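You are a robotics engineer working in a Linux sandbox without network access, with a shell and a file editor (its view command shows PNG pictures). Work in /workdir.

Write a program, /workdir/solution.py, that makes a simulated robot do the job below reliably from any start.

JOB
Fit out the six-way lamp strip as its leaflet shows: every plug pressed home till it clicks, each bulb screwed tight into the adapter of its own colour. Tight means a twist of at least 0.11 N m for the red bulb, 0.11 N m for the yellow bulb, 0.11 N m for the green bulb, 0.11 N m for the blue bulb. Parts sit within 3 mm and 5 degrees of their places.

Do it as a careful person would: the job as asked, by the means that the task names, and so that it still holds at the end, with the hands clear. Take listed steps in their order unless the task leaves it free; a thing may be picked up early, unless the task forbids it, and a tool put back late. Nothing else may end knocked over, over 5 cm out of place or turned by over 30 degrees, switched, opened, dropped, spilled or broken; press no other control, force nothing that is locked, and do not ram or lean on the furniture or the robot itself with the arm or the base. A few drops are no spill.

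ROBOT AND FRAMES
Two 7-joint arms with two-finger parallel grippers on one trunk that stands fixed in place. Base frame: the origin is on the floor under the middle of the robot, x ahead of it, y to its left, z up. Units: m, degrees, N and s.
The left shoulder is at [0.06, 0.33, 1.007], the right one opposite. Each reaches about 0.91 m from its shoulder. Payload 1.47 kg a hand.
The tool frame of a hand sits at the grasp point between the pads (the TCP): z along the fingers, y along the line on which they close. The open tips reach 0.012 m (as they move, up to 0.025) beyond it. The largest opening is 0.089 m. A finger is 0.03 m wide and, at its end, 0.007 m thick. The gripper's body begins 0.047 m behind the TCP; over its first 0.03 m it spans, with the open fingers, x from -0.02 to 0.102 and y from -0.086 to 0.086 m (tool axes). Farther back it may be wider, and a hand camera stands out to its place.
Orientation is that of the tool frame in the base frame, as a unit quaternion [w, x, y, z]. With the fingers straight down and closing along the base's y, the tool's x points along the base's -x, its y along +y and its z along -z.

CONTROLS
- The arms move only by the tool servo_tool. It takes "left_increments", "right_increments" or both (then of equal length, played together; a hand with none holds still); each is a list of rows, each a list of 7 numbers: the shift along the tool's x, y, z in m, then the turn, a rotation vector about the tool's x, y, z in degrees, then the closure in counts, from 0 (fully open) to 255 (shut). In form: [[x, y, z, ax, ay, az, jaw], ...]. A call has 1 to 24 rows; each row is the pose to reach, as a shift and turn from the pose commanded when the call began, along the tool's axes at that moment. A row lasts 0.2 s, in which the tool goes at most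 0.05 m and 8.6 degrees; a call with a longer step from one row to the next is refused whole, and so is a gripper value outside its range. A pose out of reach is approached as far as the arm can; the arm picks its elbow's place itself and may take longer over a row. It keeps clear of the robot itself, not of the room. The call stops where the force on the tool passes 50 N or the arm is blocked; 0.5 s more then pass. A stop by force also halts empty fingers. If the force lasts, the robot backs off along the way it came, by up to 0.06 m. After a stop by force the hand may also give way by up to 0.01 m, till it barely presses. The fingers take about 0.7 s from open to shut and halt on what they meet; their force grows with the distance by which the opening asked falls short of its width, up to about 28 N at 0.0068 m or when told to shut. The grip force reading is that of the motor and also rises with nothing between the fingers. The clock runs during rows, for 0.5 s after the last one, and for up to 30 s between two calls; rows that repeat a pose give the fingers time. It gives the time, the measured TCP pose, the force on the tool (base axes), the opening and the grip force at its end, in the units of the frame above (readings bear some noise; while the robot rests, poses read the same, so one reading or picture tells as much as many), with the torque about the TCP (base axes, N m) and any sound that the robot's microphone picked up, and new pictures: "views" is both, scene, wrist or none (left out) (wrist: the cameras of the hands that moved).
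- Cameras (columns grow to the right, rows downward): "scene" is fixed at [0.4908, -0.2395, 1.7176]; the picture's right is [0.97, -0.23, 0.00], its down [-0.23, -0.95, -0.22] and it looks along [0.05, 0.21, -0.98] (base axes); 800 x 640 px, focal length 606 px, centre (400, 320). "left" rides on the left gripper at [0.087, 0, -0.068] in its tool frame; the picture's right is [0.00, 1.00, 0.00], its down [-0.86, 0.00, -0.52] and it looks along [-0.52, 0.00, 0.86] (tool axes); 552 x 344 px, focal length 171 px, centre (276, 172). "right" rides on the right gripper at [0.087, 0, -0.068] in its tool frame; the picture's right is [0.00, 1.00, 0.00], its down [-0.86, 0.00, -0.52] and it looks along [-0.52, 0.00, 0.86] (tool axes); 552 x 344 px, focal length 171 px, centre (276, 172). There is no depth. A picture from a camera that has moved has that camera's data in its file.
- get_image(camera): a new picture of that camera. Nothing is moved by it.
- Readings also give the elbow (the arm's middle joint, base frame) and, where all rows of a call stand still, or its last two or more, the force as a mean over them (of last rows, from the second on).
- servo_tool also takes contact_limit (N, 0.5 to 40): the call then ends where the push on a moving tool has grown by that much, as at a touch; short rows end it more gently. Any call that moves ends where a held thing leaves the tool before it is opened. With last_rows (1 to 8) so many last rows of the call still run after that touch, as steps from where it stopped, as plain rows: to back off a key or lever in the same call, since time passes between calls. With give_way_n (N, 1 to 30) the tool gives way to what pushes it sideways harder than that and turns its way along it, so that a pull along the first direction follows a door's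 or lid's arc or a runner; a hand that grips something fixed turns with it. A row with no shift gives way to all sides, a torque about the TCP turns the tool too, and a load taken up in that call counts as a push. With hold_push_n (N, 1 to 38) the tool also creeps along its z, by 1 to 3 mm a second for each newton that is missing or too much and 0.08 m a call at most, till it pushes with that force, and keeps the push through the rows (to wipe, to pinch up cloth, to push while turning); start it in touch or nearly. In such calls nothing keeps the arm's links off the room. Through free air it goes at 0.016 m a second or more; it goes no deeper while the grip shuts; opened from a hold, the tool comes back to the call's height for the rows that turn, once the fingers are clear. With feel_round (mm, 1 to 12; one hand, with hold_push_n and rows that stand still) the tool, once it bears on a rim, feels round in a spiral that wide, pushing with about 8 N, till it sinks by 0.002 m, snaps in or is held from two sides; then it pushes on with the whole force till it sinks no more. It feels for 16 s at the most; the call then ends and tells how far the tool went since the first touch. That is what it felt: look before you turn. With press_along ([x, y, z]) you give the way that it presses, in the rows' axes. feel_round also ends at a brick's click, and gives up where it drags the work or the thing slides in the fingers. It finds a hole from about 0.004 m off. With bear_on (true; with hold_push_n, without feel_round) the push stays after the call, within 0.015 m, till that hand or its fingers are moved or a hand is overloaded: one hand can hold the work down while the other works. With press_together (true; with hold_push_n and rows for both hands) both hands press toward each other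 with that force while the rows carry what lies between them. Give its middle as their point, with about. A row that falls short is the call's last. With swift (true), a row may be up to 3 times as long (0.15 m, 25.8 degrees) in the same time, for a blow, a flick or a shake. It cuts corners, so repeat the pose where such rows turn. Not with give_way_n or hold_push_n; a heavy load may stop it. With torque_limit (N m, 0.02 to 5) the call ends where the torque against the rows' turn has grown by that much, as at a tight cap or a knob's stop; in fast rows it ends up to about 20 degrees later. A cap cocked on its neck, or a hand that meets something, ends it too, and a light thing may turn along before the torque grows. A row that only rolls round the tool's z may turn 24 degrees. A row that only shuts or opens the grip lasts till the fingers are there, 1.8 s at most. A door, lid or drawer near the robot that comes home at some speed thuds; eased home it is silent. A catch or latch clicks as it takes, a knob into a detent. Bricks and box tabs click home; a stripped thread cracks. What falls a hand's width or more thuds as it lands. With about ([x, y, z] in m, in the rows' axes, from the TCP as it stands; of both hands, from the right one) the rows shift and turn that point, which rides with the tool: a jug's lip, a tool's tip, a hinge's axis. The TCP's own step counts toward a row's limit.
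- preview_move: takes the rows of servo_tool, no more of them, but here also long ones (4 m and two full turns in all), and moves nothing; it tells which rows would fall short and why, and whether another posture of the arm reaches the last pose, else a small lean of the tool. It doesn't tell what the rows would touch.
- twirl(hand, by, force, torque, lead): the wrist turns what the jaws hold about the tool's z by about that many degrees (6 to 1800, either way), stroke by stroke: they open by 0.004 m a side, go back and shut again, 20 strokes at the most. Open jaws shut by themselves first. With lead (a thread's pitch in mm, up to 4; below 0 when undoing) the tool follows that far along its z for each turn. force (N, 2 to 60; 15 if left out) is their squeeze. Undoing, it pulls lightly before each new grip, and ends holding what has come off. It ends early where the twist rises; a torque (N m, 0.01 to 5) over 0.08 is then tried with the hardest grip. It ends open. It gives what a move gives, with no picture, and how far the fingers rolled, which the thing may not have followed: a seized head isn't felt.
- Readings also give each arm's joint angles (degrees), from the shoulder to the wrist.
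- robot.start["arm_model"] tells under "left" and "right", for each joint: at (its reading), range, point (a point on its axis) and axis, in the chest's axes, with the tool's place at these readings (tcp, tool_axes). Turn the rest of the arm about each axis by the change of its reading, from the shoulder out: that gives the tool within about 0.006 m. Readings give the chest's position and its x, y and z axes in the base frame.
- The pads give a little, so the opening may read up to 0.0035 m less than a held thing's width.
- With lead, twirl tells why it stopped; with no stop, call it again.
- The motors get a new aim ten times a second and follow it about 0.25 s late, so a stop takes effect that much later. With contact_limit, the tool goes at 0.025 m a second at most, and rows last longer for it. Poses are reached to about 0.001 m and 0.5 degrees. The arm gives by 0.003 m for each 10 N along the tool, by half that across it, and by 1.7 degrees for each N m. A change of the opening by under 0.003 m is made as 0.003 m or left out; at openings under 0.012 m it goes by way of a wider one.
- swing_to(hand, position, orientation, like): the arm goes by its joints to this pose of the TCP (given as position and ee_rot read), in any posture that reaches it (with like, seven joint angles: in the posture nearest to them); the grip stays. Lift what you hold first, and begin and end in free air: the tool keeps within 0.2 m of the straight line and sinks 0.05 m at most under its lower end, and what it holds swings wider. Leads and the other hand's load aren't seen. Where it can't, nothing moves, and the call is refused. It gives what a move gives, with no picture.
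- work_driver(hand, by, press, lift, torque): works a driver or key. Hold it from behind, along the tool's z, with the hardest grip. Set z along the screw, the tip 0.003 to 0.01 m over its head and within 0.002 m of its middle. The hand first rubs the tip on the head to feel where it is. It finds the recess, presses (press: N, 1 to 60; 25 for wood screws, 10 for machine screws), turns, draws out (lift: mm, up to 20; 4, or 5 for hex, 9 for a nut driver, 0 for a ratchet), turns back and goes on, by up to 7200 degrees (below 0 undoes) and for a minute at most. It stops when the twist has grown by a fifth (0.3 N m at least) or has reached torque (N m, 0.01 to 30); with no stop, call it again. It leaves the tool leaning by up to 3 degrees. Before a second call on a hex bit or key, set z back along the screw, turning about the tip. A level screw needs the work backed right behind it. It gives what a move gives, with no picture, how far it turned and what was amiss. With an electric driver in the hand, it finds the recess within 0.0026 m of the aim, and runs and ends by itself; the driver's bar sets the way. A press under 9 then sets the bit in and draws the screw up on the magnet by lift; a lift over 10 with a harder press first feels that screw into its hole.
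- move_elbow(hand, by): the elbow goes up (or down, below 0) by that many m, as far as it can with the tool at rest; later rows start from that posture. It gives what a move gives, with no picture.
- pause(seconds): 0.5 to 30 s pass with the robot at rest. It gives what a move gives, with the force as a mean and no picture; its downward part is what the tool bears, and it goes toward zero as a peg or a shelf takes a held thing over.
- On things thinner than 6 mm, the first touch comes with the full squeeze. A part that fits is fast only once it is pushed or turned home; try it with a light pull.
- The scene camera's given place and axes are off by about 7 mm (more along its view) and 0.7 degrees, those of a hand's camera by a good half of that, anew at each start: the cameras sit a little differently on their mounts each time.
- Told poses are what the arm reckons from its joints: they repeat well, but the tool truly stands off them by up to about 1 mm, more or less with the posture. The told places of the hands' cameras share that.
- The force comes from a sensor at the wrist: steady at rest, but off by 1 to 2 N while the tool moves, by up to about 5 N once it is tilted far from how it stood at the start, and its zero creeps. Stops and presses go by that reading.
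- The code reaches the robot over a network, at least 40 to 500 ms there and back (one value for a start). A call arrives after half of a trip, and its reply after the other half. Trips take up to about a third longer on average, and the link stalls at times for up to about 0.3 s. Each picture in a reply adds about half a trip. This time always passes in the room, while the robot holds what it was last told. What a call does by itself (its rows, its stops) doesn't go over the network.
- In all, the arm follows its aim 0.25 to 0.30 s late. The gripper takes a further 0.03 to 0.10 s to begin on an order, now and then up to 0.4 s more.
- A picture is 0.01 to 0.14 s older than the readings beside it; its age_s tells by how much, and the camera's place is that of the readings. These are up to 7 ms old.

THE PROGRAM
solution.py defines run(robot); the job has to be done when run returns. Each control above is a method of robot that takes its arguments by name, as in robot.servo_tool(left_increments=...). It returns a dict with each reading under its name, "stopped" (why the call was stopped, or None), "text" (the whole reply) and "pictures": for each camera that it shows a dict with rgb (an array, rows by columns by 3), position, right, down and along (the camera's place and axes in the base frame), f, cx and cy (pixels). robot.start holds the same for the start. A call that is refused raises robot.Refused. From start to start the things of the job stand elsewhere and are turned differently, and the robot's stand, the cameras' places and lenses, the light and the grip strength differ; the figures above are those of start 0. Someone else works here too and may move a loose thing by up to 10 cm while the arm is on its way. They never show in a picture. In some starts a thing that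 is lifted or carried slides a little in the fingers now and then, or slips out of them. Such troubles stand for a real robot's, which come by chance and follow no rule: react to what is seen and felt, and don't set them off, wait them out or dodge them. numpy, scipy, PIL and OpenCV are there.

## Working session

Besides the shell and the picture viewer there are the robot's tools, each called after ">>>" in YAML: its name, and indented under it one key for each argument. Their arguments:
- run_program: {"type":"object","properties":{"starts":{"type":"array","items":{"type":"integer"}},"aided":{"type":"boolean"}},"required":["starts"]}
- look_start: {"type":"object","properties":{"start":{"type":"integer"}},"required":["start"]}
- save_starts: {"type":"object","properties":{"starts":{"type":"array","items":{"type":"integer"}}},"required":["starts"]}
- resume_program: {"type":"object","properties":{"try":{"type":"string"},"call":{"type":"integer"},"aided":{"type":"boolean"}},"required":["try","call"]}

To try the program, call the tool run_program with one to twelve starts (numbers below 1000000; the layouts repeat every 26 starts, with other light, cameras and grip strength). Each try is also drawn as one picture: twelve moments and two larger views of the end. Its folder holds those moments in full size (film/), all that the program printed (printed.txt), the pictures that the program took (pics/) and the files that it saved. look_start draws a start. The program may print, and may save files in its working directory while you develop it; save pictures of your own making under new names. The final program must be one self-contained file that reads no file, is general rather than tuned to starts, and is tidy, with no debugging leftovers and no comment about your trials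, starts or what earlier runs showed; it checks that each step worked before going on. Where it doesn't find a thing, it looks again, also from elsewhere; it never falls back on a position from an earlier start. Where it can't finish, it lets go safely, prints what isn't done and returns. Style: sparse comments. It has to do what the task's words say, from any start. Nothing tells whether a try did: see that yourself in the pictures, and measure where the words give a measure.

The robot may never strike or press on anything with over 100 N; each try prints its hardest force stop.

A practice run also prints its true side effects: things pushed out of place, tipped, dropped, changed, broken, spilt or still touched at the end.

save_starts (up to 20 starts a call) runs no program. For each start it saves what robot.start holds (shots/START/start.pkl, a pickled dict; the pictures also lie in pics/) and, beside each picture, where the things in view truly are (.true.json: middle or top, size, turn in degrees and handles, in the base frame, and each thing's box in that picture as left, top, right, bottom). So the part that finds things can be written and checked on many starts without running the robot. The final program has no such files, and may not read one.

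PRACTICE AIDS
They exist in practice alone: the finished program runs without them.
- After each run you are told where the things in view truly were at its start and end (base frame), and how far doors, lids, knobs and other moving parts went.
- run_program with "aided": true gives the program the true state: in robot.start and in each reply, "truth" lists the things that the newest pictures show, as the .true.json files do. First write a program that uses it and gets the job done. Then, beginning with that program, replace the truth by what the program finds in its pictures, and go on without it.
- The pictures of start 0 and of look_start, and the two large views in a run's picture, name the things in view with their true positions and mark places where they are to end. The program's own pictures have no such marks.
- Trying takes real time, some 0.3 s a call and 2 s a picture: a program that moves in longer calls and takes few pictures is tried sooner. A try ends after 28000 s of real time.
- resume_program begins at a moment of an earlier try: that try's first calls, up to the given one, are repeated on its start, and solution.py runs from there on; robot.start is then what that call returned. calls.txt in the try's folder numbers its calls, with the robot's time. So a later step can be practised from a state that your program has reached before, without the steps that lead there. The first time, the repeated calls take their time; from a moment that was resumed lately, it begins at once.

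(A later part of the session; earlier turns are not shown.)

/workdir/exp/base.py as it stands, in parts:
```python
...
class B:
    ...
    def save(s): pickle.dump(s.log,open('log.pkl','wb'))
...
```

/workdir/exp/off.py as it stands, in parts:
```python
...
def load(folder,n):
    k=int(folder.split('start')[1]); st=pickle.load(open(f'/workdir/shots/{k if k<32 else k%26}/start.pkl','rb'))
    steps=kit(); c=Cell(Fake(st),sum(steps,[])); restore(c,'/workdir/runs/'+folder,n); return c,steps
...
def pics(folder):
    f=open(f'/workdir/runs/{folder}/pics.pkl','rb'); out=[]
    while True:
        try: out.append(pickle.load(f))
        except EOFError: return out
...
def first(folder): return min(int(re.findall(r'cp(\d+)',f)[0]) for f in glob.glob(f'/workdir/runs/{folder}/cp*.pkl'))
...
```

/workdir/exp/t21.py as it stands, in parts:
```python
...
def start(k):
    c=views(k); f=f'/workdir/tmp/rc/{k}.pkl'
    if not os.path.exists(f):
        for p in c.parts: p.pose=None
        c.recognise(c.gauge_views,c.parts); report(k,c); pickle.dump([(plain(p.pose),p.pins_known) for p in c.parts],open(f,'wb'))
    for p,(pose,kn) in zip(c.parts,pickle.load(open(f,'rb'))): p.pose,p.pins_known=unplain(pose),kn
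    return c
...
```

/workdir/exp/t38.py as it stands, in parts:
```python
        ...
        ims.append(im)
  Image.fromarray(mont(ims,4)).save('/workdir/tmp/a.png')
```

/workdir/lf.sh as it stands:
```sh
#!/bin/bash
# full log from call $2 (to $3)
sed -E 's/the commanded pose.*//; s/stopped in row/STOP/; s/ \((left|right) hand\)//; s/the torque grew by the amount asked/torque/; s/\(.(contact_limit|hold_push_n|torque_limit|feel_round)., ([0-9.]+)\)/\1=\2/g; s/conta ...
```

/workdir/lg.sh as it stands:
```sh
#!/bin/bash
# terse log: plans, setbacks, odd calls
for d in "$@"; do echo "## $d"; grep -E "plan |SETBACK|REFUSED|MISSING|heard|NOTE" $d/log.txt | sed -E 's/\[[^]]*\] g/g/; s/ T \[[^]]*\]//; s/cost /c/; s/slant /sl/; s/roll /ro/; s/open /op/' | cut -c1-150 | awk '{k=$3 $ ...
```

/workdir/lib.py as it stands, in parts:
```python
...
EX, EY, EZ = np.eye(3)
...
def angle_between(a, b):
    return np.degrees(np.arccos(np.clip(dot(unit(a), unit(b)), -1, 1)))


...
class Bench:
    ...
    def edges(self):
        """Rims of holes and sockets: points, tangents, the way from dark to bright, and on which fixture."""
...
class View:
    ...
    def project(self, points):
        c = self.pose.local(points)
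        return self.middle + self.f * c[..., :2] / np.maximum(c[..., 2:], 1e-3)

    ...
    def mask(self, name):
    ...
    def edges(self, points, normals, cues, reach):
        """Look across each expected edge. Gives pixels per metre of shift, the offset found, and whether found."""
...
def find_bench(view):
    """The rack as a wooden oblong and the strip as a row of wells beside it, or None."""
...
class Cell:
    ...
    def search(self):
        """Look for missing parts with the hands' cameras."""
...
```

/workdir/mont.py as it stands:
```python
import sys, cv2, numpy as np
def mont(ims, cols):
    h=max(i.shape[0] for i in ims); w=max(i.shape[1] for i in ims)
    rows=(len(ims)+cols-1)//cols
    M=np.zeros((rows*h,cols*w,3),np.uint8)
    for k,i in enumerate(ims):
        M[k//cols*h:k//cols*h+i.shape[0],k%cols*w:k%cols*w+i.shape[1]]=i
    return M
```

>>> run_program:
  starts: [69,71,73,77,78,79,80,81]
  aided: true

```text
start 69: the program ran to its end; ended at 1465 s after 693 calls; force stops 0; side effects: none; picture: runs/036_start69/film.png
truly, at the start (base frame, m): dome night light middle [0.575, 0.04, 0.753], turned -80.0 degrees; dome night light middle [0.408, -0.08, 0.753], turned 174.0 degrees; red bulb adapter middle [0.279, 0.053, 0.75], turned 131.0 degrees; yellow bulb adapter middle [0.703, -0.093, 0.75], turned -152.0 degrees; green bulb adapter middle [0.647, -0.282, 0.75], turned -60.0 degrees; blue bulb adapter middle [0.688, -0.169, 0.75], turned 43.0 degrees; red bulb middle [0.506, -0.182, 0.749], turned 102.0 degrees; yellow bulb middle [0.504, 0.13, 0.752], turned 70.0 degrees; green bulb middle [0.347, -0.008, 0.749], turned 171.0 degrees; blue bulb middle [0.595, -0.064, 0.772], turned -45.0 degrees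; stand post middle [0.75, -0.255, 0.8], turned -45.0 degrees
truly, at the end (base frame, m): dome night light middle [0.565, 0.163, 0.781], turned 0.0 degrees; dome night light middle [0.701, 0.028, 0.781], turned 180.0 degrees; red bulb adapter middle [0.52, 0.208, 0.785], turned 180.0 degrees; yellow bulb adapter middle [0.611, 0.118, 0.785], turned 0.0 degrees; green bulb adapter middle [0.656, 0.073, 0.785], turned 0.0 degrees; blue bulb adapter middle [0.747, -0.018, 0.785], turned 180.0 degrees; red bulb middle [0.52, 0.208, 0.841], turned -67.0 degrees; yellow bulb middle [0.61, 0.118, 0.841], turned -96.0 degrees; green bulb middle [0.656, 0.072, 0.841], turned -131.0 degrees; blue bulb middle [0.748, -0.018, 0.841], turned -23.0 degrees
the green adapter is not where it was
the blue bulb does not get tight
The lamp strip is fitted out.

start 71: the program ran to its end; ended at 1802 s after 817 calls; force stops 1, the hardest at 54 N; side effects: none; picture: runs/036_start71/film.png
truly, at the start (base frame, m): dome night light middle [0.417, 0.211, 0.753], turned -160.0 degrees; dome night light middle [0.331, 0.199, 0.754], turned 127.0 degrees; red bulb adapter middle [0.298, 0.025, 0.75], turned -71.0 degrees; yellow bulb adapter middle [0.584, 0.067, 0.756], turned -163.0 degrees; green bulb adapter middle [0.625, 0.002, 0.75], turned 133.0 degrees; blue bulb adapter middle [0.6, -0.212, 0.75], turned 41.0 degrees; red bulb middle [0.685, -0.134, 0.749], turned -122.0 degrees; yellow bulb middle [0.43, -0.114, 0.749], turned -103.0 degrees; green bulb middle [0.381, 0.036, 0.772], turned -45.0 degrees; blue bulb middle [0.438, 0.092, 0.772], turned -19.0 degrees; lamp strip leaflet middle [0.711, 0.273, 0.863], turned -44.0 degrees
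truly, at the end (base frame, m): dome night light middle [0.53, 0.199, 0.781], turned 180.0 degrees; dome night light middle [0.665, 0.063, 0.781], turned 0.0 degrees; red bulb adapter middle [0.485, 0.244, 0.785], turned 180.0 degrees; yellow bulb adapter middle [0.576, 0.153, 0.785], turned 180.0 degrees; green bulb adapter middle [0.62, 0.108, 0.785], turned 180.0 degrees; blue bulb adapter middle [0.711, 0.018, 0.785], turned 180.0 degrees; red bulb middle [0.484, 0.243, 0.841], turned -145.0 degrees; yellow bulb middle [0.577, 0.153, 0.841], turned -35.0 degrees; green bulb middle [0.62, 0.108, 0.841], turned -3.0 degrees; blue bulb middle [0.711, 0.017, 0.841], turned 66.0 degrees
the yellow adapter slipped from the fingers
the yellow adapter slipped from the fingers
no way to bring the green adapter to its place
the yellow adapter slipped from the fingers
the yellow adapter slipped from the fingers
the arm was held up
the yellow adapter slipped from the fingers
the yellow adapter slipped from the fingers
the yellow adapter slipped from the fingers
The lamp strip is fitted out.

start 73: the program ran to its end; ended at 1217 s after 553 calls; force stops 0; side effects: none; picture: runs/036_start73/film.png
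truly, at the start (base frame, m): dome night light middle [0.528, 0.108, 0.753], turned 101.0 degrees; dome night light middle [0.366, 0.159, 0.753], turned 102.0 degrees; red bulb adapter middle [0.667, -0.066, 0.75], turned -128.0 degrees; yellow bulb adapter middle [0.424, 0.178, 0.751], turned -138.0 degrees; green bulb adapter middle [0.649, -0.224, 0.75], turned -161.0 degrees; blue bulb adapter middle [0.599, -0.182, 0.777], turned -45.0 degrees; red bulb middle [0.538, -0.121, 0.772], turned -45.0 degrees; yellow bulb middle [0.38, -0.058, 0.749], turned -45.0 degrees; green bulb middle [0.305, 0.036, 0.749], turned 150.0 degrees; blue bulb middle [0.739, -0.154, 0.749], turned 158.0 degrees; stand post middle [0.75, -0.255, 0.8], turned -45.0 degrees; stopper rod middle [0.791, -0.214, 0.806], turned -45.0 degrees; spacer sleeve middle [0.764, -0.361, 0.745], turned -45.0 degrees; bean hopper middle [0.841, -0.163, 0.778], turned -45.0 degrees; clamp knob middle [0.824, -0.428, 0.741], turned -45.0 degrees; swing arm middle [0.882, -0.374, 0.741], turned -51.0 degrees
truly, at the end (base frame, m): dome night light middle [0.565, 0.163, 0.781], turned 0.0 degrees; dome night light middle [0.701, 0.028, 0.781], turned 0.0 degrees; red bulb adapter middle [0.52, 0.209, 0.785], turned 180.0 degrees; yellow bulb adapter middle [0.61, 0.118, 0.785], turned 180.0 degrees; green bulb adapter middle [0.656, 0.073, 0.785], turned 180.0 degrees; blue bulb adapter middle [0.746, -0.018, 0.785], turned 0.0 degrees; red bulb middle [0.52, 0.209, 0.841], turned -5.0 degrees; yellow bulb middle [0.609, 0.119, 0.841], turned -64.0 degrees; green bulb middle [0.656, 0.073, 0.841], turned -130.0 degrees; blue bulb middle [0.745, -0.017, 0.841], turned -130.0 degrees
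no clear way for the arm
The lamp strip is fitted out.

start 77: the program ran to its end; ended at 1400 s after 681 calls; force stops 0; side effects: none; picture: runs/036_start77/film.png
truly, at the start (base frame, m): dome night light middle [0.477, 0.011, 0.773], turned -45.0 degrees; dome night light middle [0.319, 0.047, 0.754], turned -144.0 degrees; red bulb adapter middle [0.64, 0.047, 0.75], turned -124.0 degrees; yellow bulb adapter middle [0.585, -0.174, 0.75], turned -53.0 degrees; green bulb adapter middle [0.613, 0.018, 0.777], turned -156.0 degrees; blue bulb adapter middle [0.71, -0.034, 0.75], turned -69.0 degrees; red bulb middle [0.574, 0.126, 0.749], turned -87.0 degrees; yellow bulb middle [0.46, 0.208, 0.749], turned -137.0 degrees; green bulb middle [0.456, -0.062, 0.749], turned -84.0 degrees; blue bulb middle [0.684, -0.16, 0.749], turned -116.0 degrees; stand post middle [0.75, -0.184, 0.8], turned -45.0 degrees; stopper rod middle [0.791, -0.143, 0.806], turned -45.0 degrees; lamp strip leaflet middle [0.74, 0.261, 0.863], turned -45.0 degrees; spacer sleeve middle [0.764, -0.29, 0.745], turned -45.0 degrees
truly, at the end (base frame, m): dome night light middle [0.565, 0.234, 0.781], turned 0.0 degrees; dome night light middle [0.701, 0.098, 0.781], turned 180.0 degrees; red bulb adapter middle [0.52, 0.279, 0.785], turned 180.0 degrees; yellow bulb adapter middle [0.611, 0.189, 0.785], turned 180.0 degrees; green bulb adapter middle [0.656, 0.143, 0.785], turned 0.0 degrees; blue bulb adapter middle [0.747, 0.053, 0.785], turned 0.0 degrees; red bulb middle [0.52, 0.279, 0.841], turned -80.0 degrees; yellow bulb middle [0.611, 0.188, 0.841], turned -178.0 degrees; green bulb middle [0.656, 0.143, 0.841], turned -97.0 degrees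; blue bulb middle [0.747, 0.053, 0.841], turned -153.0 degrees
The lamp strip is fitted out.

start 78: the program ran to its end; ended at 1196 s after 581 calls; force stops 0; side effects: none; picture: runs/036_start78/film.png
truly, at the start (base frame, m): dome night light middle [0.647, -0.169, 0.753], turned 40.0 degrees; dome night light middle [0.364, 0.224, 0.753], turned -158.0 degrees; red bulb adapter middle [0.521, 0.11, 0.75], turned 142.0 degrees; yellow bulb adapter middle [0.499, 0.032, 0.777], turned -45.0 degrees; green bulb adapter middle [0.682, -0.123, 0.75], turned -34.0 degrees; blue bulb adapter middle [0.555, -0.209, 0.75], turned -49.0 degrees; red bulb middle [0.484, -0.158, 0.749], turned -105.0 degrees; yellow bulb middle [0.478, 0.146, 0.753], turned -142.0 degrees; green bulb middle [0.355, -0.014, 0.749], turned -14.0 degrees; blue bulb middle [0.597, 0.022, 0.749], turned 145.0 degrees; lamp strip leaflet middle [0.71, 0.263, 0.863], turned -45.0 degrees; stand post middle [0.714, -0.219, 0.8], turned -45.0 degrees; stopper rod middle [0.755, -0.178, 0.806], turned -45.0 degrees; spacer sleeve middle [0.728, -0.325, 0.745], turned -45.0 degrees; clamp knob middle [0.788, -0.392, 0.741], turned -45.0 degrees; bean hopper middle [0.806, -0.127, 0.778], turned -45.0 degrees
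truly, at the end (base frame, m): dome night light middle [0.665, 0.063, 0.781], turned 180.0 degrees; dome night light middle [0.53, 0.199, 0.781], turned 0.0 degrees; red bulb adapter middle [0.485, 0.244, 0.785], turned 180.0 degrees; yellow bulb adapter middle [0.575, 0.154, 0.785], turned 0.0 degrees; green bulb adapter middle [0.62, 0.108, 0.785], turned 0.0 degrees; blue bulb adapter middle [0.711, 0.018, 0.785], turned 180.0 degrees; red bulb middle [0.485, 0.244, 0.841], turned -105.0 degrees; yellow bulb middle [0.575, 0.154, 0.841], turned -111.0 degrees; green bulb middle [0.62, 0.108, 0.841], turned -84.0 degrees; blue bulb middle [0.71, 0.018, 0.841], turned -133.0 degrees
The lamp strip is fitted out.

start 79: the program ran to its end; ended at 754 s after 436 calls; force stops 0; side effects: ls adapter1 on the floor; picture: runs/036_start79/film.png
truly, at the start (base frame, m): dome night light middle [0.485, -0.191, 0.753], turned -155.0 degrees; dome night light middle [0.28, -0.469, 0.753], turned -46.0 degrees; red bulb adapter middle [0.345, -0.158, 0.777], turned -90.0 degrees; yellow bulb adapter middle [0.277, -0.171, 0.75], turned 85.0 degrees; green bulb adapter middle [0.482, -0.455, 0.751], turned -173.0 degrees; blue bulb adapter middle [0.328, -0.569, 0.75], turned -167.0 degrees; red bulb middle [0.292, -0.387, 0.749], turned 129.0 degrees; yellow bulb middle [0.491, -0.339, 0.749], turned 51.0 degrees; green bulb middle [0.261, -0.309, 0.749], turned -152.0 degrees; blue bulb middle [0.425, -0.576, 0.749], turned -52.0 degrees; stopper rod middle [0.458, -0.66, 0.806], turned -90.0 degrees; stand post middle [0.4, -0.66, 0.8], turned -90.0 degrees; bean hopper middle [0.53, -0.66, 0.778], turned -90.0 degrees; lamp strip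 leaflet middle [0.722, -0.309, 0.863], turned -89.0 degrees; spacer sleeve middle [0.335, -0.745, 0.745], turned -90.0 degrees
truly, at the end (base frame, m): dome night light middle [0.566, -0.234, 0.781], turned -45.0 degrees; dome night light middle [0.566, -0.426, 0.781], turned -45.0 degrees; red bulb adapter middle [0.565, -0.17, 0.785], turned -45.0 degrees; yellow bulb adapter middle [0.14, -0.822, 0.021], turned -16.0 degrees; green bulb adapter middle [0.565, -0.362, 0.785], turned 135.0 degrees; blue bulb adapter middle [0.565, -0.49, 0.785], turned -45.0 degrees; red bulb middle [0.292, -0.387, 0.749], turned 129.0 degrees; yellow bulb middle [0.491, -0.339, 0.749], turned 51.0 degrees; green bulb middle [0.344, -0.417, 0.772], turned 28.0 degrees; blue bulb middle [0.425, -0.576, 0.749], turned -52.0 degrees; spacer sleeve middle [0.335, -0.745, 0.745], turned -90.0 degrees
the arm was held up
not found: yellow adapter
not found: yellow adapter
not found: yellow adapter
not found: yellow adapter
not found: yellow adapter
not found: yellow adapter
not found: yellow adapter
not found: yellow adapter
not found: yellow adapter
not found: yellow adapter
not found: yellow adapter
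Not done: yellow adapter, red bulb, yellow bulb, green bulb, blue bulb

start 80: the program ran to its end; ended at 1313 s after 592 calls; force stops 0; side effects: none; picture: runs/036_start80/film.png
truly, at the start (base frame, m): dome night light middle [0.417, -0.094, 0.754], turned -166.0 degrees; dome night light middle [0.423, 0.197, 0.752], turned -43.0 degrees; red bulb adapter middle [0.238, 0.08, 0.75], turned -89.0 degrees; yellow bulb adapter middle [0.694, -0.158, 0.75], turned -95.0 degrees; green bulb adapter middle [0.636, -0.013, 0.752], turned 135.0 degrees; blue bulb adapter middle [0.471, -0.147, 0.75], turned 99.0 degrees; red bulb middle [0.6, -0.222, 0.749], turned -139.0 degrees; yellow bulb middle [0.498, 0.11, 0.749], turned -49.0 degrees; green bulb middle [0.381, 0.036, 0.772], turned -45.0 degrees; blue bulb middle [0.594, 0.033, 0.749], turned 58.0 degrees; lamp strip leaflet middle [0.73, 0.224, 0.863], turned -42.0 degrees; stand post middle [0.714, -0.219, 0.8], turned -45.0 degrees; stopper rod middle [0.755, -0.178, 0.806], turned -45.0 degrees; spacer sleeve middle [0.728, -0.325, 0.745], turned -45.0 degrees
truly, at the end (base frame, m): dome night light middle [0.53, 0.199, 0.781], turned -180.0 degrees; dome night light middle [0.665, 0.063, 0.781], turned 0.0 degrees; red bulb adapter middle [0.484, 0.244, 0.785], turned 0.0 degrees; yellow bulb adapter middle [0.575, 0.153, 0.785], turned 180.0 degrees; green bulb adapter middle [0.621, 0.108, 0.785], turned 0.0 degrees; blue bulb adapter middle [0.71, 0.018, 0.785], turned 180.0 degrees; red bulb middle [0.484, 0.244, 0.841], turned -156.0 degrees; yellow bulb middle [0.575, 0.154, 0.841], turned -109.0 degrees; green bulb middle [0.621, 0.108, 0.841], turned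 -20.0 degrees; blue bulb middle [0.71, 0.018, 0.841], turned -84.0 degrees
The lamp strip is fitted out.

start 81: the program ran to its end; ended at 505 s after 160 calls; force stops 1, the hardest at 50 N; side effects: none; picture: runs/036_start81/film.png
truly, at the start (base frame, m): dome night light middle [0.761, -0.198, 0.753], turned 78.0 degrees; dome night light middle [0.443, 0.081, 0.753], turned -135.0 degrees; red bulb adapter middle [0.337, -0.008, 0.75], turned 55.0 degrees; yellow bulb adapter middle [0.569, -0.11, 0.777], turned -45.0 degrees; green bulb adapter middle [0.646, -0.087, 0.75], turned -42.0 degrees; blue bulb adapter middle [0.411, -0.152, 0.75], turned -62.0 degrees; red bulb middle [0.696, -0.353, 0.749], turned 172.0 degrees; yellow bulb middle [0.572, -0.01, 0.749], turned -114.0 degrees; green bulb middle [0.452, -0.105, 0.772], turned -45.0 degrees; blue bulb middle [0.588, -0.331, 0.749], turned -96.0 degrees; stand post middle [0.785, -0.361, 0.8], turned -45.0 degrees; stopper rod middle [0.826, -0.32, 0.806], turned -45.0 degrees; spacer sleeve middle [0.799, -0.467, 0.745], turned -45.0 degrees; bean hopper middle [0.877, -0.269, 0.778], turned -45.0 degrees; lamp strip leaflet middle [0.824, 0.071, 0.863], turned -49.0 degrees
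truly, at the end (base frame, m): dome night light middle [0.761, -0.198, 0.753], turned 78.0 degrees; dome night light middle [0.174, 0.088, 0.069], turned -119.0 degrees; red bulb adapter middle [0.337, -0.008, 0.75], turned 55.0 degrees; yellow bulb adapter middle [0.569, -0.11, 0.777], turned -45.0 degrees; green bulb adapter middle [0.646, -0.087, 0.75], turned -42.0 degrees; blue bulb adapter middle [0.411, -0.152, 0.75], turned -62.0 degrees; red bulb middle [0.696, -0.353, 0.749], turned 172.0 degrees; yellow bulb middle [0.572, -0.01, 0.749], turned -114.0 degrees; green bulb middle [0.452, -0.105, 0.772], turned -45.0 degrees; blue bulb middle [0.588, -0.331, 0.749], turned -96.0 degrees
the red adapter is not where it was
no way to take the night light
no way to take the night light
no way to take the night light
the night light is not where it was
the green adapter is not where it was
the red bulb is not where it was
the arm was held up
the night light is not where it was
no way to take the night light or the night light
the night light is not where it was
the night light is not where it was
the night light is not where it was
the night light is not where it was
Not done: night light, night light, red adapter, yellow adapter, green adapter, blue adapter, red bulb, yellow bulb, green bulb, blue bulb
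```

```bash
cd /workdir && ./lg.sh runs/036_start79 | grep -B6 -A2 "held up"; n=$(grep "SETBACK the arm" runs/036_start79/log.txt | head -1 | cut -d' ' -f1); W=200 ./lf.sh 036_start79 $((n-12)) $((n+2)) | grep -v "found [rgbn]"
```

```text
     150 289.2 r servo 8 ('hold_push_n', 26) g 46.4 F [-3.5, -0.9, 23.4]  heard: snap
153 294 plan plug_in 30 red adapter right c0.65 sl0 ro-1 op53 0.7s
157 306 NOTE pick red adapter right c0.73 sl0 d10 op53 ->31
     171 330.6 r servo 8 ('hold_push_n', 26) g 40.5 F [-5.2, -2.3, 23.9]  heard: snap
174 335 plan stand_up 0 yellow adapter left c2.90 sl74 ro0 op49 6.0s
182 353 NOTE pick yellow adapter left c2.39 sl74 d4 op49 ->19
191 370 SETBACK the arm was held up
     192 372.8 l swing 0 g 0.0 F [0.1, -0.4, 0.6] [  2 -39   4 145  -4  86 -29] heard: thud, thud, thud
194 376   found yellow adapter MISSING
179 350 look 40 drift [-0.8 -0.2 -0.6]
180 351.9 l swing 0 [ 348.6 -153.7 813.9] g 53.6 F [-0.1,-0.4,0.8] T [0.05,-0.04,-0.02] [ 28 37 28 99 9 55 -146]
181 353.0 l swing 0 [ 365.6 -145.8 810.3] g 53.6 F [0.4,-0.4,0.7] T [0.01,-0.02,-0.03] [ 21 46 30 89 17 67 -149]
182 353 look 54 drift [-1. -0.3 0.2]
182 353 found yellow adapter [ 276.7 -170.1 750.5] tilt 89 ERR [-0.3 0.9 0.5] tilt 90 yaw 85.0 pins -6/-0
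182 353 0.6s
182 353 review yellow adapter [ 276.7 -170.1 750.5] tilt 89 ERR [-0.3 0.9 0.5] tilt 90 yaw 85.0 pins -6/-0
182 353 inspect yellow adapter [ 276.7 -170.1 750.5] tilt 89 ERR [-0.3 0.9 0.5] tilt 90 yaw 85.0 pins 165/83
182 353 NOTE pick yellow adapter left cost 2.39 sl74 d4 op49 ->19
183 356.7 l servo 1 [ 366.6 -144.9 810. ] g 48.8 F [0.3,-0.1,0.7] T [-0.03,-0.02,-0.02] 
184 359.7 l swing 0 [ 285.9 -205.4 815.3] g 48.8 F [0.4,-0.3,0.7] T [0.02,0.05,0.0] [ 53 44 20 80 -14 73 -34]
185 360.9 l swing 0 [ 272.2 -215.1 815.8] g 48.8 F [0.1,-0.5,0.6] T [0.05,0.01,-0.01] [ 58 44 18 79 -19 73 -15]
186 361 look 44 drift [-0.2 -0.4 -0.6]
186 361 review yellow adapter [ 276.1 -170.9 749.9] tilt 89 ERR [-0.9 0.1 -0.1] tilt 90 yaw 85.0 pins 166/83
187 364.1 l servo 12 cl=6 [ 273.5 -203. 768. ] g 48.8 F [0.2,-0.5,0.8] T [0.05,0.02,0.01] 
188 365.6 l servo 1 [ 273.4 -203. 768.2] g 40.9 F [0.4,-0.5,0.6] T [0.05,0.04,0.02] 
189 367.8 l servo 5 cl=7 [ 273.8 -202.5 807.6] g 40.9 F [0.0,-0.4,0.0] T [0.04,-0.01,0.0] 
190 368 look 42 drift [-0.3 -0.4 -0.6]
190 368 load [-7.3 -0.1 20.1] [ 55. -0. -16.2] yellow adapter [ 275.4 -170.1 789.2] tilt 89 ERR [-0.6 0.9 -0.8] tilt 90 yaw 6.0 pins 165/83
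191 370.3 l swing 0 [ 352.7 -219.4 864. ] g 0.0 F [0.8,-0.1,0.8] T [0.05,0.13,-0.08] [ 50 23 10 119 -20 8 -4] stopped: the held thing left the tool; 
191 370 SETBACK the arm was held up
191 370 == checkpoint
192 372.8 l swing 0 [288.8 329. 991.3] g 0.0 F [0.1,-0.4,0.6] T [0.04,-0.02,-0.01] [ 2 -39 4 145 -4 86 -29] heard: thud,thud,thud
193 375.5 l swing 0 [ 72.5 659.5 1097.1] g 0.0 F [0.1,-0.6,0.6] T [0.08,0.02,-0.01] [-58 -31 -21 122 -11 87 -48]
```

```bash
cd /workdir && W=170 ./lf.sh 036_start81 0 36
```

```text
1 1.6 l servo 4 [ 447.5 117.5 1086.7] g 88.8 F [0.0,-0.2,-0.1] T [0.03,0.0,0.0] 
2 3.2 r servo 4 [ 555.2 -317.6 1087.2] g 88.8 F [0.1,-0.3,-0.1] T [0.03,0.02,0.0] 
3 6.1 l swing 0 [ 129.6 612.3 1095.9] g 88.8 F [0.0,0.0,0.1] T [0.01,0.02,0.0] [ -48 -34 -19 123 -9 94 -114]
4 7.4 l swing 0 [ 71.6 659.6 1096.9] g 88.8 F [-0.1,0.1,0.2] T [-0.01,0.0,0.0] [ -63 -30 -18 122 -9 87 -111]
5 10.4 r swing 0 [ 71. -659.3 1097.3] g 88.8 F [0.1,-0.2,0.0] T [0.03,0.01,0.01] [ 18 -77 -41 115 -52 125 -120]
8 16.5 l swing 0 [ 411.3 256. 1121.4] g 88.8 F [0.0,0.2,-0.1] T [-0.04,0.01,0.0] [ 6 -25 -2 117 11 85 -110]
9 18.5 l swing 0 [ 439.3 187.7 1125. ] g 88.8 F [0.0,-0.2,-0.1] T [0.04,0.01,0.0] [ 14 -20 -1 114 13 79 -110]
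11 23.5 l swing 0 [ 135.7 611.4 1101.7] g 88.8 F [0.1,-0.1,0.1] T [0.01,0.01,0.02] [ -62 -33 -10 124 -3 93 -114]
12 24.8 l swing 0 [ 70.7 660. 1096.7] g 88.8 F [0.0,-0.2,0.3] T [0.03,0.01,0.01] [ -73 -29 -11 122 -5 87 -115]
13 27.0 r swing 0 [ 440.8 -185.8 1125.8] g 88.8 F [0.2,-0.2,-0.3] T [0.05,0.01,0.02] [ 26 -20 -10 113 9 79 -107]
15 30.5 r swing 0 [538.1 -78.4 904.9] g 88.8 F [0.0,-0.4,0.0] T [0.08,0.02,0.01] [ 13 16 9 109 19 55 -110]
17 33.1 r swing 0 [ 647.2 -222.2 904. ] g 88.8 F [0.1,-0.3,0.1] T [0.04,0.03,0.01] [ 4 24 1 99 22 53 -99]
18 33 gauge right [ 541.4 -138.8 754. ] -45.08 [ -0.2 180. 25. ] [ 1.7 5.3 2.7 6.5 -2.9 7.4] [55,202,172] 0.9s
18 33 found night light [442.7 144.8 752.5] tilt 90 ERR [-0.3 63.8 -0.5] tilt 90 yaw -135.0 pins 127/-0
18 33 found night light MISSING
18 33 found red adapter [336.4 47.1 749.5] tilt 90 ERR [-0.6 55.1 -0.5] tilt 90 yaw 55.0 pins -34/-0
18 33 found yellow adapter [ 569.5 -110.5 775.6] tilt 0 ERR [ 0.5 -0.5 -1.4] tilt 0 yaw -45.0 pins -45/-0
18 33 found green adapter MISSING
18 33 found blue adapter MISSING
18 33 found red bulb MISSING
18 33 found yellow bulb [572.6 -10.3 748.1] tilt 78 ERR [ 0.6 -0.3 -0.9] tilt 79 yaw -114.0 pins -132/0
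18 33 found green bulb [ 451.4 -106.7 772.3] tilt 2 ERR [-0.6 -1.7 0.3] tilt 0 yaw -45.0 pins -0/-2
18 33 found blue bulb [ 592.5 -302.9 766.8] tilt 0 ERR [ 4.5 28.1 17.8] tilt 78 yaw -96.0 pins -0/-0
18 33 18.3s
19 55.1 r swing 0 [411.8 -72.3 905.9] g 88.8 F [0.1,-0.2,-0.1] T [0.03,0.03,0.0] [ 24 1 5 126 19 58 -132]
20 55 look 107 drift [-0.1 -0.3 -0.2]
20 55 found night light [443.2 79.7 753.7] tilt 90 ERR [ 0.2 -1.3 0.7] tilt 90 yaw -135.0 pins 135/-0
20 55 found green adapter [655.1 -89.1 744.7] tilt 90 ERR [ 9.1 -2.1 -5.3] tilt 90 yaw -42.0 pins -131/0
20 55 found blue adapter [ 412.7 -155.2 747.1] tilt 90 ERR [ 1.7 -3.2 -2.9] tilt 90 yaw -62.0 pins -152/-0
20 55 found red bulb [326.6 -31.3 746.8] tilt 78 ERR [-369.4 321.7 -2.2] tilt 78 yaw 172.0 pins 160/0
20 55 1.2s
20 55 == checkpoint
20 55 plan stand_up 0 red bulb right cost 5.05 slant 74 roll 20 open 57 1.8s
21 63.0 r swing 0 [282.9 -38.2 813.7] g 88.8 F [0.1,-0.4,0.1] T [0.05,0.02,0.01] [ 30 -6 21 153 15 28 39]
22 63 look 1 drift [-0. 0. -0.]
23 67.6 r swing 0 [364.7 -52.6 815.3] g 88.8 F [0.1,-0.2,-0.1] T [0.04,0.02,0.02] [ 28 3 15 143 -3 31 -107]
24 68 look 32 drift [-0.1 -0.3 -0. ]
24 68 found red bulb [328.9 -13.6 745.6] tilt 78 ERR [-367.1 339.4 -3.4] tilt 78 yaw 172.0 pins -18/-0
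24 68 0.9s
24 68 SETBACK the red adapter is not where it was
24 68 == checkpoint
25 71.5 r swing 0 [ 212.8 -494. 1003.1] g 88.8 F [0.2,-0.3,-0.1] T [0.05,0.04,0.0] [ -35 -37 -7 141 -6 91 -110]
26 73.2 r swing 0 [ 71.4 -660.2 1097.3] g 88.8 F [0.0,-0.1,0.1] T [0.03,0.0,0.0] [ -68 -30 -15 122 -7 87 -112]
27 73 found night light [443.3 145.1 752.6] tilt 90 ERR [ 0.3 64.1 -0.4] tilt 90 yaw -135.0 pins 127/-0
27 73 found night light [ 769.4 -142.3 752.2] tilt 90 ERR [ 8.4 55.7 -0.8] tilt 90 yaw 78.0 pins -12/0
27 73 found red adapter [336.8 47.7 749.5] tilt 90 ERR [-0.2 55.7 -0.5] tilt 90 yaw 55.0 pins -34/-0
27 73 found yellow adapter MISSING
27 73 found green adapter [464. -63.3 774.4] tilt 90 ERR [-182. 23.7 24.4] tilt 90 yaw -42.0 pins -152/0
27 73 found blue adapter [ 424. -131.6 774.5] tilt 90 ERR [13. 20.4 24.5] tilt 90 yaw -62.0 pins -152/-0
27 73 found red bulb [339.1 10.3 763. ] tilt 23 ERR [-356.9 363.3 14. ] tilt 78 yaw 172.0 pins 2/-10
27 73 found yellow bulb [557.2 -1.4 748. ] tilt 78 ERR [-14.8 8.6 -1. ] tilt 79 yaw -114.0 pins 30/0
27 73 found green bulb [461.2 -76.2 791.8] tilt 0 ERR [ 9.2 28.8 19.8] tilt 0 yaw -45.0 pins -0/0
27 73 found blue bulb [ 592.9 -303.5 766.8] tilt 0 ERR [ 4.9 27.5 17.8] tilt 78 yaw -96.0 pins 0/0
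27 73 2.4s
28 79.4 r swing 0 [ 374.9 -223.7 948.4] g 88.8 F [0.3,-0.3,0.0] T [0.05,0.05,-0.01] [ 2 -14 8 133 13 76 -128]
29 80.8 r swing 0 [411.5 -73.1 906.2] g 88.8 F [0.1,-0.2,-0.1] T [0.04,0.02,0.0] [ 12 1 17 126 18 59 -132]
30 81 look 108 drift [-0. -0.4 -0.3]
30 81 found yellow adapter [ 570.8 -110.5 775.4] tilt 0 ERR [ 1.8 -0.5 -1.6] tilt 0 yaw -45.0 pins -45/0
30 81 0.5s
30 81 NOTE boxed ['night light'] 11s
30 81 == checkpoint
30 81 SETBACK no way to take the night light
30 81 == checkpoint
31 114.3 r swing 0 [ 174. -561.5 1055.1] g 88.8 F [0.2,-0.4,0.0] T [0.07,0.03,0.0] [ -52 -33 -10 130 -3 95 -116]
32 115.7 r swing 0 [ 71.8 -659.8 1097.2] g 88.8 F [0.2,-0.1,0.1] T [0.02,0.04,0.0] [ -68 -30 -15 122 -7 87 -112]
33 116 found night light [443.3 145.1 752.5] tilt 90 ERR [ 0.3 64.1 -0.5] tilt 90 yaw -135.0 pins 127/-0
33 116 found night light [ 769.4 -142.5 752.2] tilt 90 ERR [ 8.4 55.5 -0.8] tilt 90 yaw 78.0 pins -12/0
33 116 found red adapter [336.9 47.7 749.5] tilt 90 ERR [-0.1 55.7 -0.5] tilt 90 yaw 55.0 pins -34/-0
33 116 found yellow adapter MISSING
33 116 found green adapter [464. -63.4 774.5] tilt 90 ERR [-182. 23.6 24.5] tilt 90 yaw -42.0 pins -152/0
33 116 found blue adapter [ 424. -131.6 774.5] tilt 90 ERR [13. 20.4 24.5] tilt 90 yaw -62.0 pins -152/-0
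33 116 found red bulb [339.1 10.1 763.3] tilt 23 ERR [-356.9 363.1 14.3] tilt 78 yaw 172.0 pins 2/-9
33 116 found yellow bulb [557.3 -1.4 748. ] tilt 78 ERR [-14.7 8.6 -1. ] tilt 79 yaw -114.0 pins 30/0
33 116 found green bulb [461.2 -76.3 791.8] tilt 0 ERR [ 9.2 28.7 19.8] tilt 0 yaw -45.0 pins -0/0
33 116 found blue bulb [ 592.9 -303.5 766.8] tilt 0 ERR [ 4.9 27.5 17.8] tilt 78 yaw -96.0 pins -0/0
33 116 2.4s
34 121.9 r swing 0 [ 375.4 -222.5 948. ] g 88.8 F [0.2,-0.3,0.1] T [0.05,0.03,0.0] [ 6 -14 4 133 14 76 -128]
35 123.2 r swing 0 [410.1 -72.4 905.7] g 88.8 F [0.2,-0.2,-0.3] T [0.07,0.05,0.01] [ 16 1 13 127 18 58 -132]
36 123 look 108 drift [-0.3 -0.4 -0.4]
36 123 found yellow adapter [ 570.9 -110.6 775.4] tilt 0 ERR [ 1.9 -0.6 -1.6] tilt 0 yaw -45.0 pins -45/0
36 123 0.1s
36 123 NOTE boxed ['night light'] 10s
36 123 == checkpoint
36 123 SETBACK no way to take the night light
36 123 == checkpoint
```

```bash
cd /workdir && export PYTHONPATH=$PYTHONPATH:exp OMP_NUM_THREADS=1 && cat > exp/t45.py <<'E'
from off import *
f=sys.argv[1]; ims=[]
for r in pics(f)[:1]:
    v=View(r['pic'],'scene'); print(r['n'],v.told.p,v.f,find_bench(v))
    c,_=load(f,first(f)); print(c.mounts['scene']*1e3)
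    im=np.array(r['pic']['rgb']).copy()
    for q in v.project(c.bench.edges()[0]): cv2.circle(im,tuple(np.rint(q).astype(int).tolist()),0,(255,0,255),-1)
    ims+=[im,np.uint8(np.repeat(v.mask('wood')[...,None],3,2)*255)]
Image.fromarray(mont(ims,2)).save('/workdir/tmp/a.png')
E
python3 exp/t45.py 036_start81
```

```text
6 [ 0.9 -1.8  2.2] 879.2 None
[ 0.3 -0.1 -4.5  4.   4.9 -6.7]
```

View /workdir/tmp/a.png

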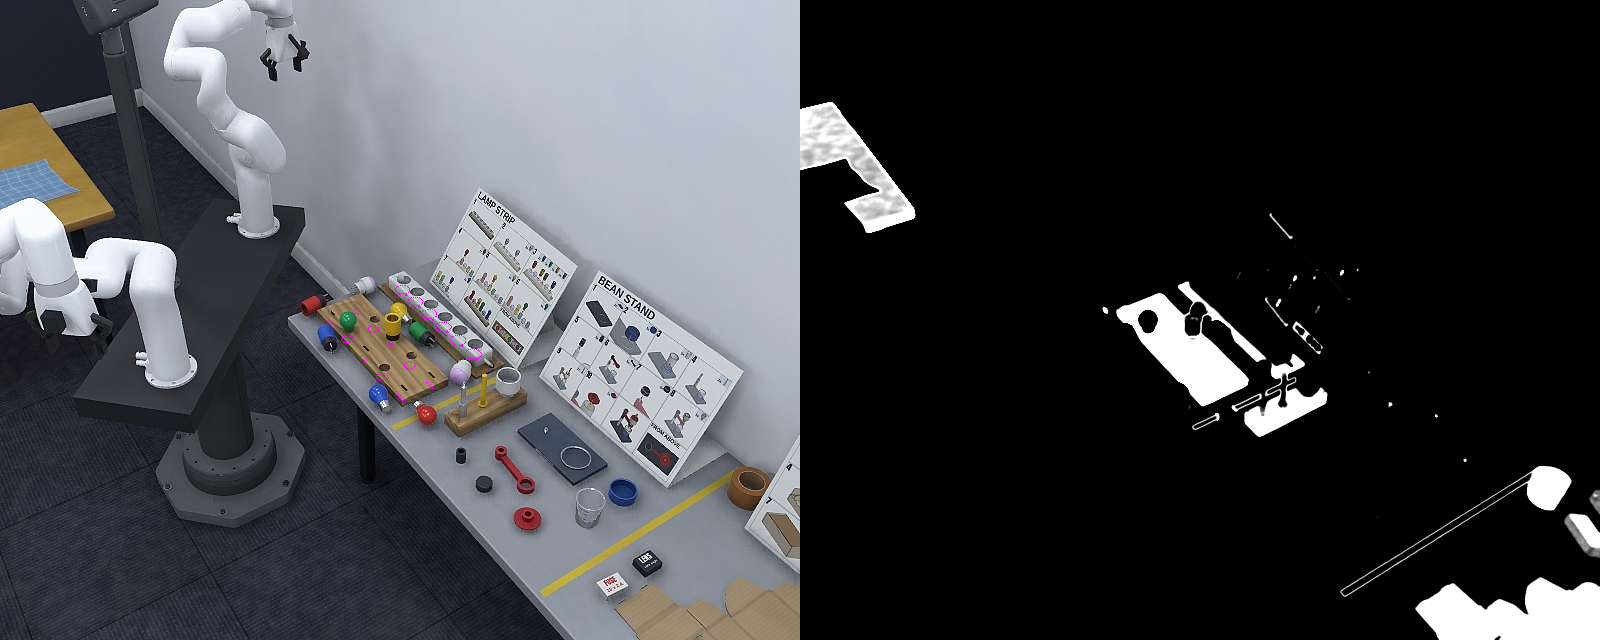

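>>> save_starts:
  starts: [100,101,102,103,104,105,106,107,108,109,110,111,112,113,114,115,116,117,118,119]

```text
shots/100: start.pkl, pics/000_scene.true.json, pics/000_right.true.json, pics/000_left.true.json
shots/101: start.pkl, pics/000_scene.true.json, pics/000_right.true.json, pics/000_left.true.json
shots/102: start.pkl, pics/000_scene.true.json, pics/000_right.true.json, pics/000_left.true.json
shots/103: start.pkl, pics/000_scene.true.json, pics/000_right.true.json, pics/000_left.true.json
shots/104: start.pkl, pics/000_scene.true.json, pics/000_right.true.json, pics/000_left.true.json
shots/105: start.pkl, pics/000_scene.true.json, pics/000_right.true.json, pics/000_left.true.json
shots/106: start.pkl, pics/000_scene.true.json, pics/000_right.true.json, pics/000_left.true.json
shots/107: start.pkl, pics/000_scene.true.json, pics/000_right.true.json, pics/000_left.true.json
shots/108: start.pkl, pics/000_scene.true.json, pics/000_right.true.json, pics/000_left.true.json
shots/109: start.pkl, pics/000_scene.true.json, pics/000_right.true.json, pics/000_left.true.json
shots/110: start.pkl, pics/000_scene.true.json, pics/000_right.true.json, pics/000_left.true.json
shots/111: start.pkl, pics/000_scene.true.json, pics/000_right.true.json, pics/000_left.true.json
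shots/112: start.pkl, pics/000_scene.true.json, pics/000_right.true.json, pics/000_left.true.json
shots/113: start.pkl, pics/000_scene.true.json, pics/000_right.true.json, pics/000_left.true.json
shots/114: start.pkl, pics/000_scene.true.json, pics/000_right.true.json, pics/000_left.true.json
shots/115: start.pkl, pics/000_scene.true.json, pics/000_right.true.json, pics/000_left.true.json
shots/116: start.pkl, pics/000_scene.true.json, pics/000_right.true.json, pics/000_left.true.json
shots/117: start.pkl, pics/000_scene.true.json, pics/000_right.true.json, pics/000_left.true.json
shots/118: start.pkl, pics/000_scene.true.json, pics/000_right.true.json, pics/000_left.true.json
shots/119: start.pkl, pics/000_scene.true.json, pics/000_right.true.json, pics/000_left.true.json
```

>>> save_starts:
  starts: [120,121,122,123,124,125,126,127,128,129,130,131,132,133,134,135,136,137,138,81]

```text
shots/120: start.pkl, pics/000_scene.true.json, pics/000_right.true.json, pics/000_left.true.json
shots/121: start.pkl, pics/000_scene.true.json, pics/000_right.true.json, pics/000_left.true.json
shots/122: start.pkl, pics/000_scene.true.json, pics/000_right.true.json, pics/000_left.true.json
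shots/123: start.pkl, pics/000_scene.true.json, pics/000_right.true.json, pics/000_left.true.json
shots/124: start.pkl, pics/000_scene.true.json, pics/000_right.true.json, pics/000_left.true.json
shots/125: start.pkl, pics/000_scene.true.json, pics/000_right.true.json, pics/000_left.true.json
shots/126: start.pkl, pics/000_scene.true.json, pics/000_right.true.json, pics/000_left.true.json
shots/127: start.pkl, pics/000_scene.true.json, pics/000_right.true.json, pics/000_left.true.json
shots/128: start.pkl, pics/000_scene.true.json, pics/000_right.true.json, pics/000_left.true.json
shots/129: start.pkl, pics/000_scene.true.json, pics/000_right.true.json, pics/000_left.true.json
shots/130: start.pkl, pics/000_scene.true.json, pics/000_right.true.json, pics/000_left.true.json
shots/131: start.pkl, pics/000_scene.true.json, pics/000_right.true.json, pics/000_left.true.json
shots/132: start.pkl, pics/000_scene.true.json, pics/000_right.true.json, pics/000_left.true.json
shots/133: start.pkl, pics/000_scene.true.json, pics/000_right.true.json, pics/000_left.true.json
shots/134: start.pkl, pics/000_scene.true.json, pics/000_right.true.json, pics/000_left.true.json
shots/135: start.pkl, pics/000_scene.true.json, pics/000_right.true.json, pics/000_left.true.json
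shots/136: start.pkl, pics/000_scene.true.json, pics/000_right.true.json, pics/000_left.true.json
shots/137: start.pkl, pics/000_scene.true.json, pics/000_right.true.json, pics/000_left.true.json
shots/138: start.pkl, pics/000_scene.true.json, pics/000_right.true.json, pics/000_left.true.json
shots/81: start.pkl, pics/000_scene.true.json, pics/000_right.true.json, pics/000_left.true.json
```

```bash
cd /workdir && export PYTHONPATH=$PYTHONPATH:exp OMP_NUM_THREADS=1 && cat > exp/t46.py <<'E'
from off import *
rows=[]
for k in sorted(int(x) for x in os.listdir('/workdir/shots')):
    st=pickle.load(open(f'/workdir/shots/{k}/start.pkl','rb')); p=st['pictures']['scene']; rows.append((k,p,st['pictures']['left']))
for f in sorted(glob.glob('/workdir/runs/03[0-6]_*')):
    try: r=pickle.load(open(f+'/pics.pkl','rb'))
    except: continue
    if r['cam']=='scene': rows.append((int(f.split('start')[1]),r['pic'],None))
seen=set()
for k,p,l in sorted(rows,key=lambda r:r[0]):
    if k in seen: continue
    seen.add(k); a=np.array(p['along']); P=np.array(p['position']); d=(P[2]-.75)/-a[2]
    print(f'{k}:d{d:.1f} t{angle_between(a,-EZ):.0f} f{p["f"]:.0f} {1e3*d/p["f"]:.1f}mm',end=' | ')
E
python3 exp/t46.py
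```

```text
0:d1.0 t13 f606 1.6mm | 1:d1.0 t13 f825 1.2mm | 2:d1.0 t17 f711 1.4mm | 3:d1.0 t17 f710 1.4mm | 4:d1.0 t10 f638 1.6mm | 5:d1.0 t10 f693 1.5mm | 6:d1.0 t14 f698 1.4mm | 7:d1.0 t12 f738 1.4mm | 8:d1.0 t6 f694 1.5mm | 9:d1.0 t10 f647 1.6mm | 10:d1.0 t18 f746 1.3mm | 11:d1.0 t16 f662 1.5mm | 12:d1.0 t7 f575 1.7mm | 13:d1.0 t9 f623 1.6mm | 14:d1.4 t21 f879 1.6mm | 15:d1.0 t10 f708 1.4mm | 16:d1.4 t11 f879 1.6mm | 17:d1.0 t16 f656 1.5mm | 18:d1.0 t13 f879 1.2mm | 19:d1.0 t38 f724 1.4mm | 20:d1.0 t15 f671 1.5mm | 21:d1.0 t18 f879 1.1mm | 22:d1.0 t17 f700 1.4mm | 23:d1.0 t9 f617 1.6mm | 24:d1.0 t14 f584 1.7mm | 25:d1.3 t17 f879 1.5mm | 26:d1.0 t9 f663 1.5mm | 27:d1.0 t18 f713 1.4mm | 28:d1.0 t9 f606 1.7mm | 29:d1.0 t5 f564 1.8mm | 30:d1.1 t19 f879 1.2mm | 31:d1.0 t21 f763 1.4mm | 33:d1.0 t11 f759 1.3mm | 35:d1.0 t13 f621 1.6mm | 40:d1.4 t20 f879 1.5mm | 44:d1.2 t14 f836 1.4mm | 48:d1.0 t12 f699 1.4mm | 52:d1.0 t19 f662 1.5mm | 54:d1.0 t14 f624 1.6mm | 56:d1.0 t15 f723 1.4mm | 58:d1.0 t9 f742 1.3mm | 60:d1.0 t7 f695 1.5mm | 62:d1.0 t9 f655 1.5mm | 63:d1.0 t11 f683 1.5mm | 64:d1.0 t14 f579 1.7mm | 65:d1.0 t21 f731 1.4mm | 67:d1.0 t18 f666 1.5mm | 68:d1.0 t8 f732 1.4mm | 69:d1.0 t10 f608 1.7mm | 70:d1.0 t13 f677 1.5mm | 71:d1.0 t10 f704 1.4mm | 72:d1.0 t22 f706 1.4mm | 73:d1.0 t9 f711 1.3mm | 75:d1.0 t13 f659 1.5mm | 76:d1.0 t9 f767 1.3mm | 77:d1.0 t20 f869 1.1mm | 78:d1.0 t15 f666 1.5mm | 79:d1.0 t17 f700 1.4mm | 80:d1.0 t39 f791 1.3mm | 81:d2.3 t52 f879 2.6mm | 100:d1.0 t20 f705 1.4mm | 101:d1.0 t8 f711 1.4mm | 102:d1.0 t7 f588 1.7mm | 103:d1.1 t12 f879 1.3mm | 104:d1.0 t12 f600 1.7mm | 105:d1.0 t7 f689 1.4mm | 106:d1.0 t9 f568 1.8mm | 107:d1.0 t11 f602 1.7mm | 108:d1.0 t7 f636 1.6mm | 109:d1.1 t24 f742 1.5mm | 110:d1.0 t13 f684 1.5mm | 111:d1.0 t10 f642 1.6mm | 112:d1.0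 t15 f715 1.4mm | 113:d1.0 t8 f587 1.7mm | 114:d1.0 t19 f779 1.3mm | 115:d1.0 t47 f796 1.3mm | 116:d1.0 t7 f575 1.7mm | 117:d1.0 t9 f668 1.5mm | 118:d1.4 t11 f879 1.5mm | 119:d1.0 t9 f652 1.5mm | 120:d1.1 t23 f704 1.5mm | 121:d1.0 t14 f596 1.7mm | 122:d1.0 t21 f694 1.5mm | 123:d1.4 t11 f879 1.5mm | 124:d1.0 t10 f619 1.6mm | 125:d1.0 t14 f625 1.5mm | 126:d1.0 t12 f699 1.4mm | 127:d1.0 t20 f618 1.6mm | 128:d1.3 t14 f865 1.6mm | 129:d1.3 t21 f879 1.5mm | 130:d1.0 t19 f661 1.5mm | 131:d1.0 t16 f709 1.4mm | 132:d1.0 t9 f600 1.7mm | 133:d1.0 t11 f631 1.6mm | 134:d1.0 t11 f649 1.6mm | 135:d1.0 t11 f654 1.5mm | 136:d1.0 t21 f791 1.3mm | 137:d1.0 t18 f635 1.6mm | 138:d1.0 t13 f706 1.4mm | 
```

```bash
cd /workdir && python3 - <<'E'
import glob,re,collections
N=collections.Counter(); 
for f in sorted(glob.glob('runs/0[23]*/log.txt')):
    if f<'runs/024' or 'start71' in f: continue
    last=None
    for l in open(f):
        if 'NOTE pick' in l:
            last=l.strip(); m=re.search(r' d(-?\d+) ',l); N['END' if not m else 'shallow' if int(m.group(1))<=4 else 'mid' if int(m.group(1))<=8 else 'deep']+=1
        if 'left the tool' in l or 'thud' in l or 'sliding' in l: print(f[5:17],last,'||',re.sub(r'F \[.*\]','',l.strip())[:110])
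print(N)
E
./lg.sh runs/036_start71 | grep -E "yellow adapter|SETBACK" | head -40
```

```text
030_start44/ 168 363 NOTE pick red adapter left cost 1.73 sl82 d10 op53 ->19 || 176 379.2 l swing 0 [412.3  33.4 835.4] g 40.4  heard: thud, thud, thud
034_start56/ 259 536 NOTE pick yellow adapter left cost 2.53 sl-114 d3 op53 ->14 || 267 551.8 l swing 0 [369.9 135.2 821.7] g 40.4  heard: thud
036_start79/ 182 353 NOTE pick yellow adapter left cost 2.39 sl74 d4 op49 ->19 || 191 370.3 l swing 0 [ 352.7 -219.4  864. ] g 0.0  stopped (left hand): the held thing left the tool;
036_start79/ 182 353 NOTE pick yellow adapter left cost 2.39 sl74 d4 op49 ->19 || 192 372.8 l swing 0 [288.8 329.  991.3] g 0.0  heard: thud, thud, thud
036_start81/ 77 275 NOTE pick night light right cost 2.71 sl74 d5 op59 ->19 || 90 308.7 r swing 0 [ 175.1 -228.   959.1] g 58.8  heard: thud, thud stops so far: 1, the hardest at 50 N
Counter({'deep': 347, 'END': 149, 'mid': 143, 'shallow': 77})
202 427 plan stand_up 0 yellow adapter left c3.31 sl66 ro-10 op49 9.9s
207 443 NOTE pick yellow adapter left c3.37 sl66 d6 op46 ->19
216 465 SETBACK the yellow adapter slipped from the fingers
283 615 plan lay_down 0 yellow adapter left c2.12 sl90 ro-10 op49 8.3s
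288 630 NOTE pick yellow adapter left c3.51 sl66 d7 op49 ->19
302 657 SETBACK the yellow adapter slipped from the fingers
333 728 SETBACK no way to bring the green adapter to its place
381 824 plan lay_down 0 yellow adapter right c2.44 sl90 ro0 op53 4.9s
386 834 NOTE pick yellow adapter right c1.81 sl-78 d6 op53 ->14
394 851 SETBACK the yellow adapter slipped from the fingers
397 856 plan stand_up 0 yellow adapter right c4.41 sl-50 ro0 op53 4.7s
403 870 NOTE pick yellow adapter right c1.32 sl78 d11 op53 ->14
412 891 SETBACK the yellow adapter slipped from the fingers
413 892 SETBACK the arm was held up
416 896 plan lay_down 0 yellow adapter right c2.45 sl90 ro20 op53 4.9s
421 911 NOTE pick yellow adapter right c2.99 sl90 d6 op53 ->14
432 938 SETBACK the yellow adapter slipped from the fingers
435 942 plan stand_up 0 yellow adapter left c4.32 sl66 ro0 op53 5.0s
440 957 NOTE pick yellow adapter left c2.71 sl90 d3 op53 ->14
452 980 SETBACK the yellow adapter slipped from the fingers
455 985 plan stand_up 0 yellow adapter left c5.32 sl66 ro0 op53 5.2s
462 1002 NOTE pick yellow adapter left c2.09 sl90 d7 op53 ->14
471 1024 SETBACK the yellow adapter slipped from the fingers
474 1029 plan stand_up 0 yellow adapter right c3.99 sl66 ro0 op49 5.3s
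480 1043 NOTE pick yellow adapter left c2.08 sl102 d7 op53 ->14
499 1082 plan stand_up 0 yellow adapter right c4.61 sl66 ro0 op53 1.1s
506 1096 NOTE pick yellow adapter right c1.98 sl58 d6 op53 ->19
520 1122 plan plug_in 30 yellow adapter left c2.62 sl12 ro0 op53 2.4s
520 1122 NOTE pick yellow adapter left c2.62 sl12 d10 op53 ->31
```

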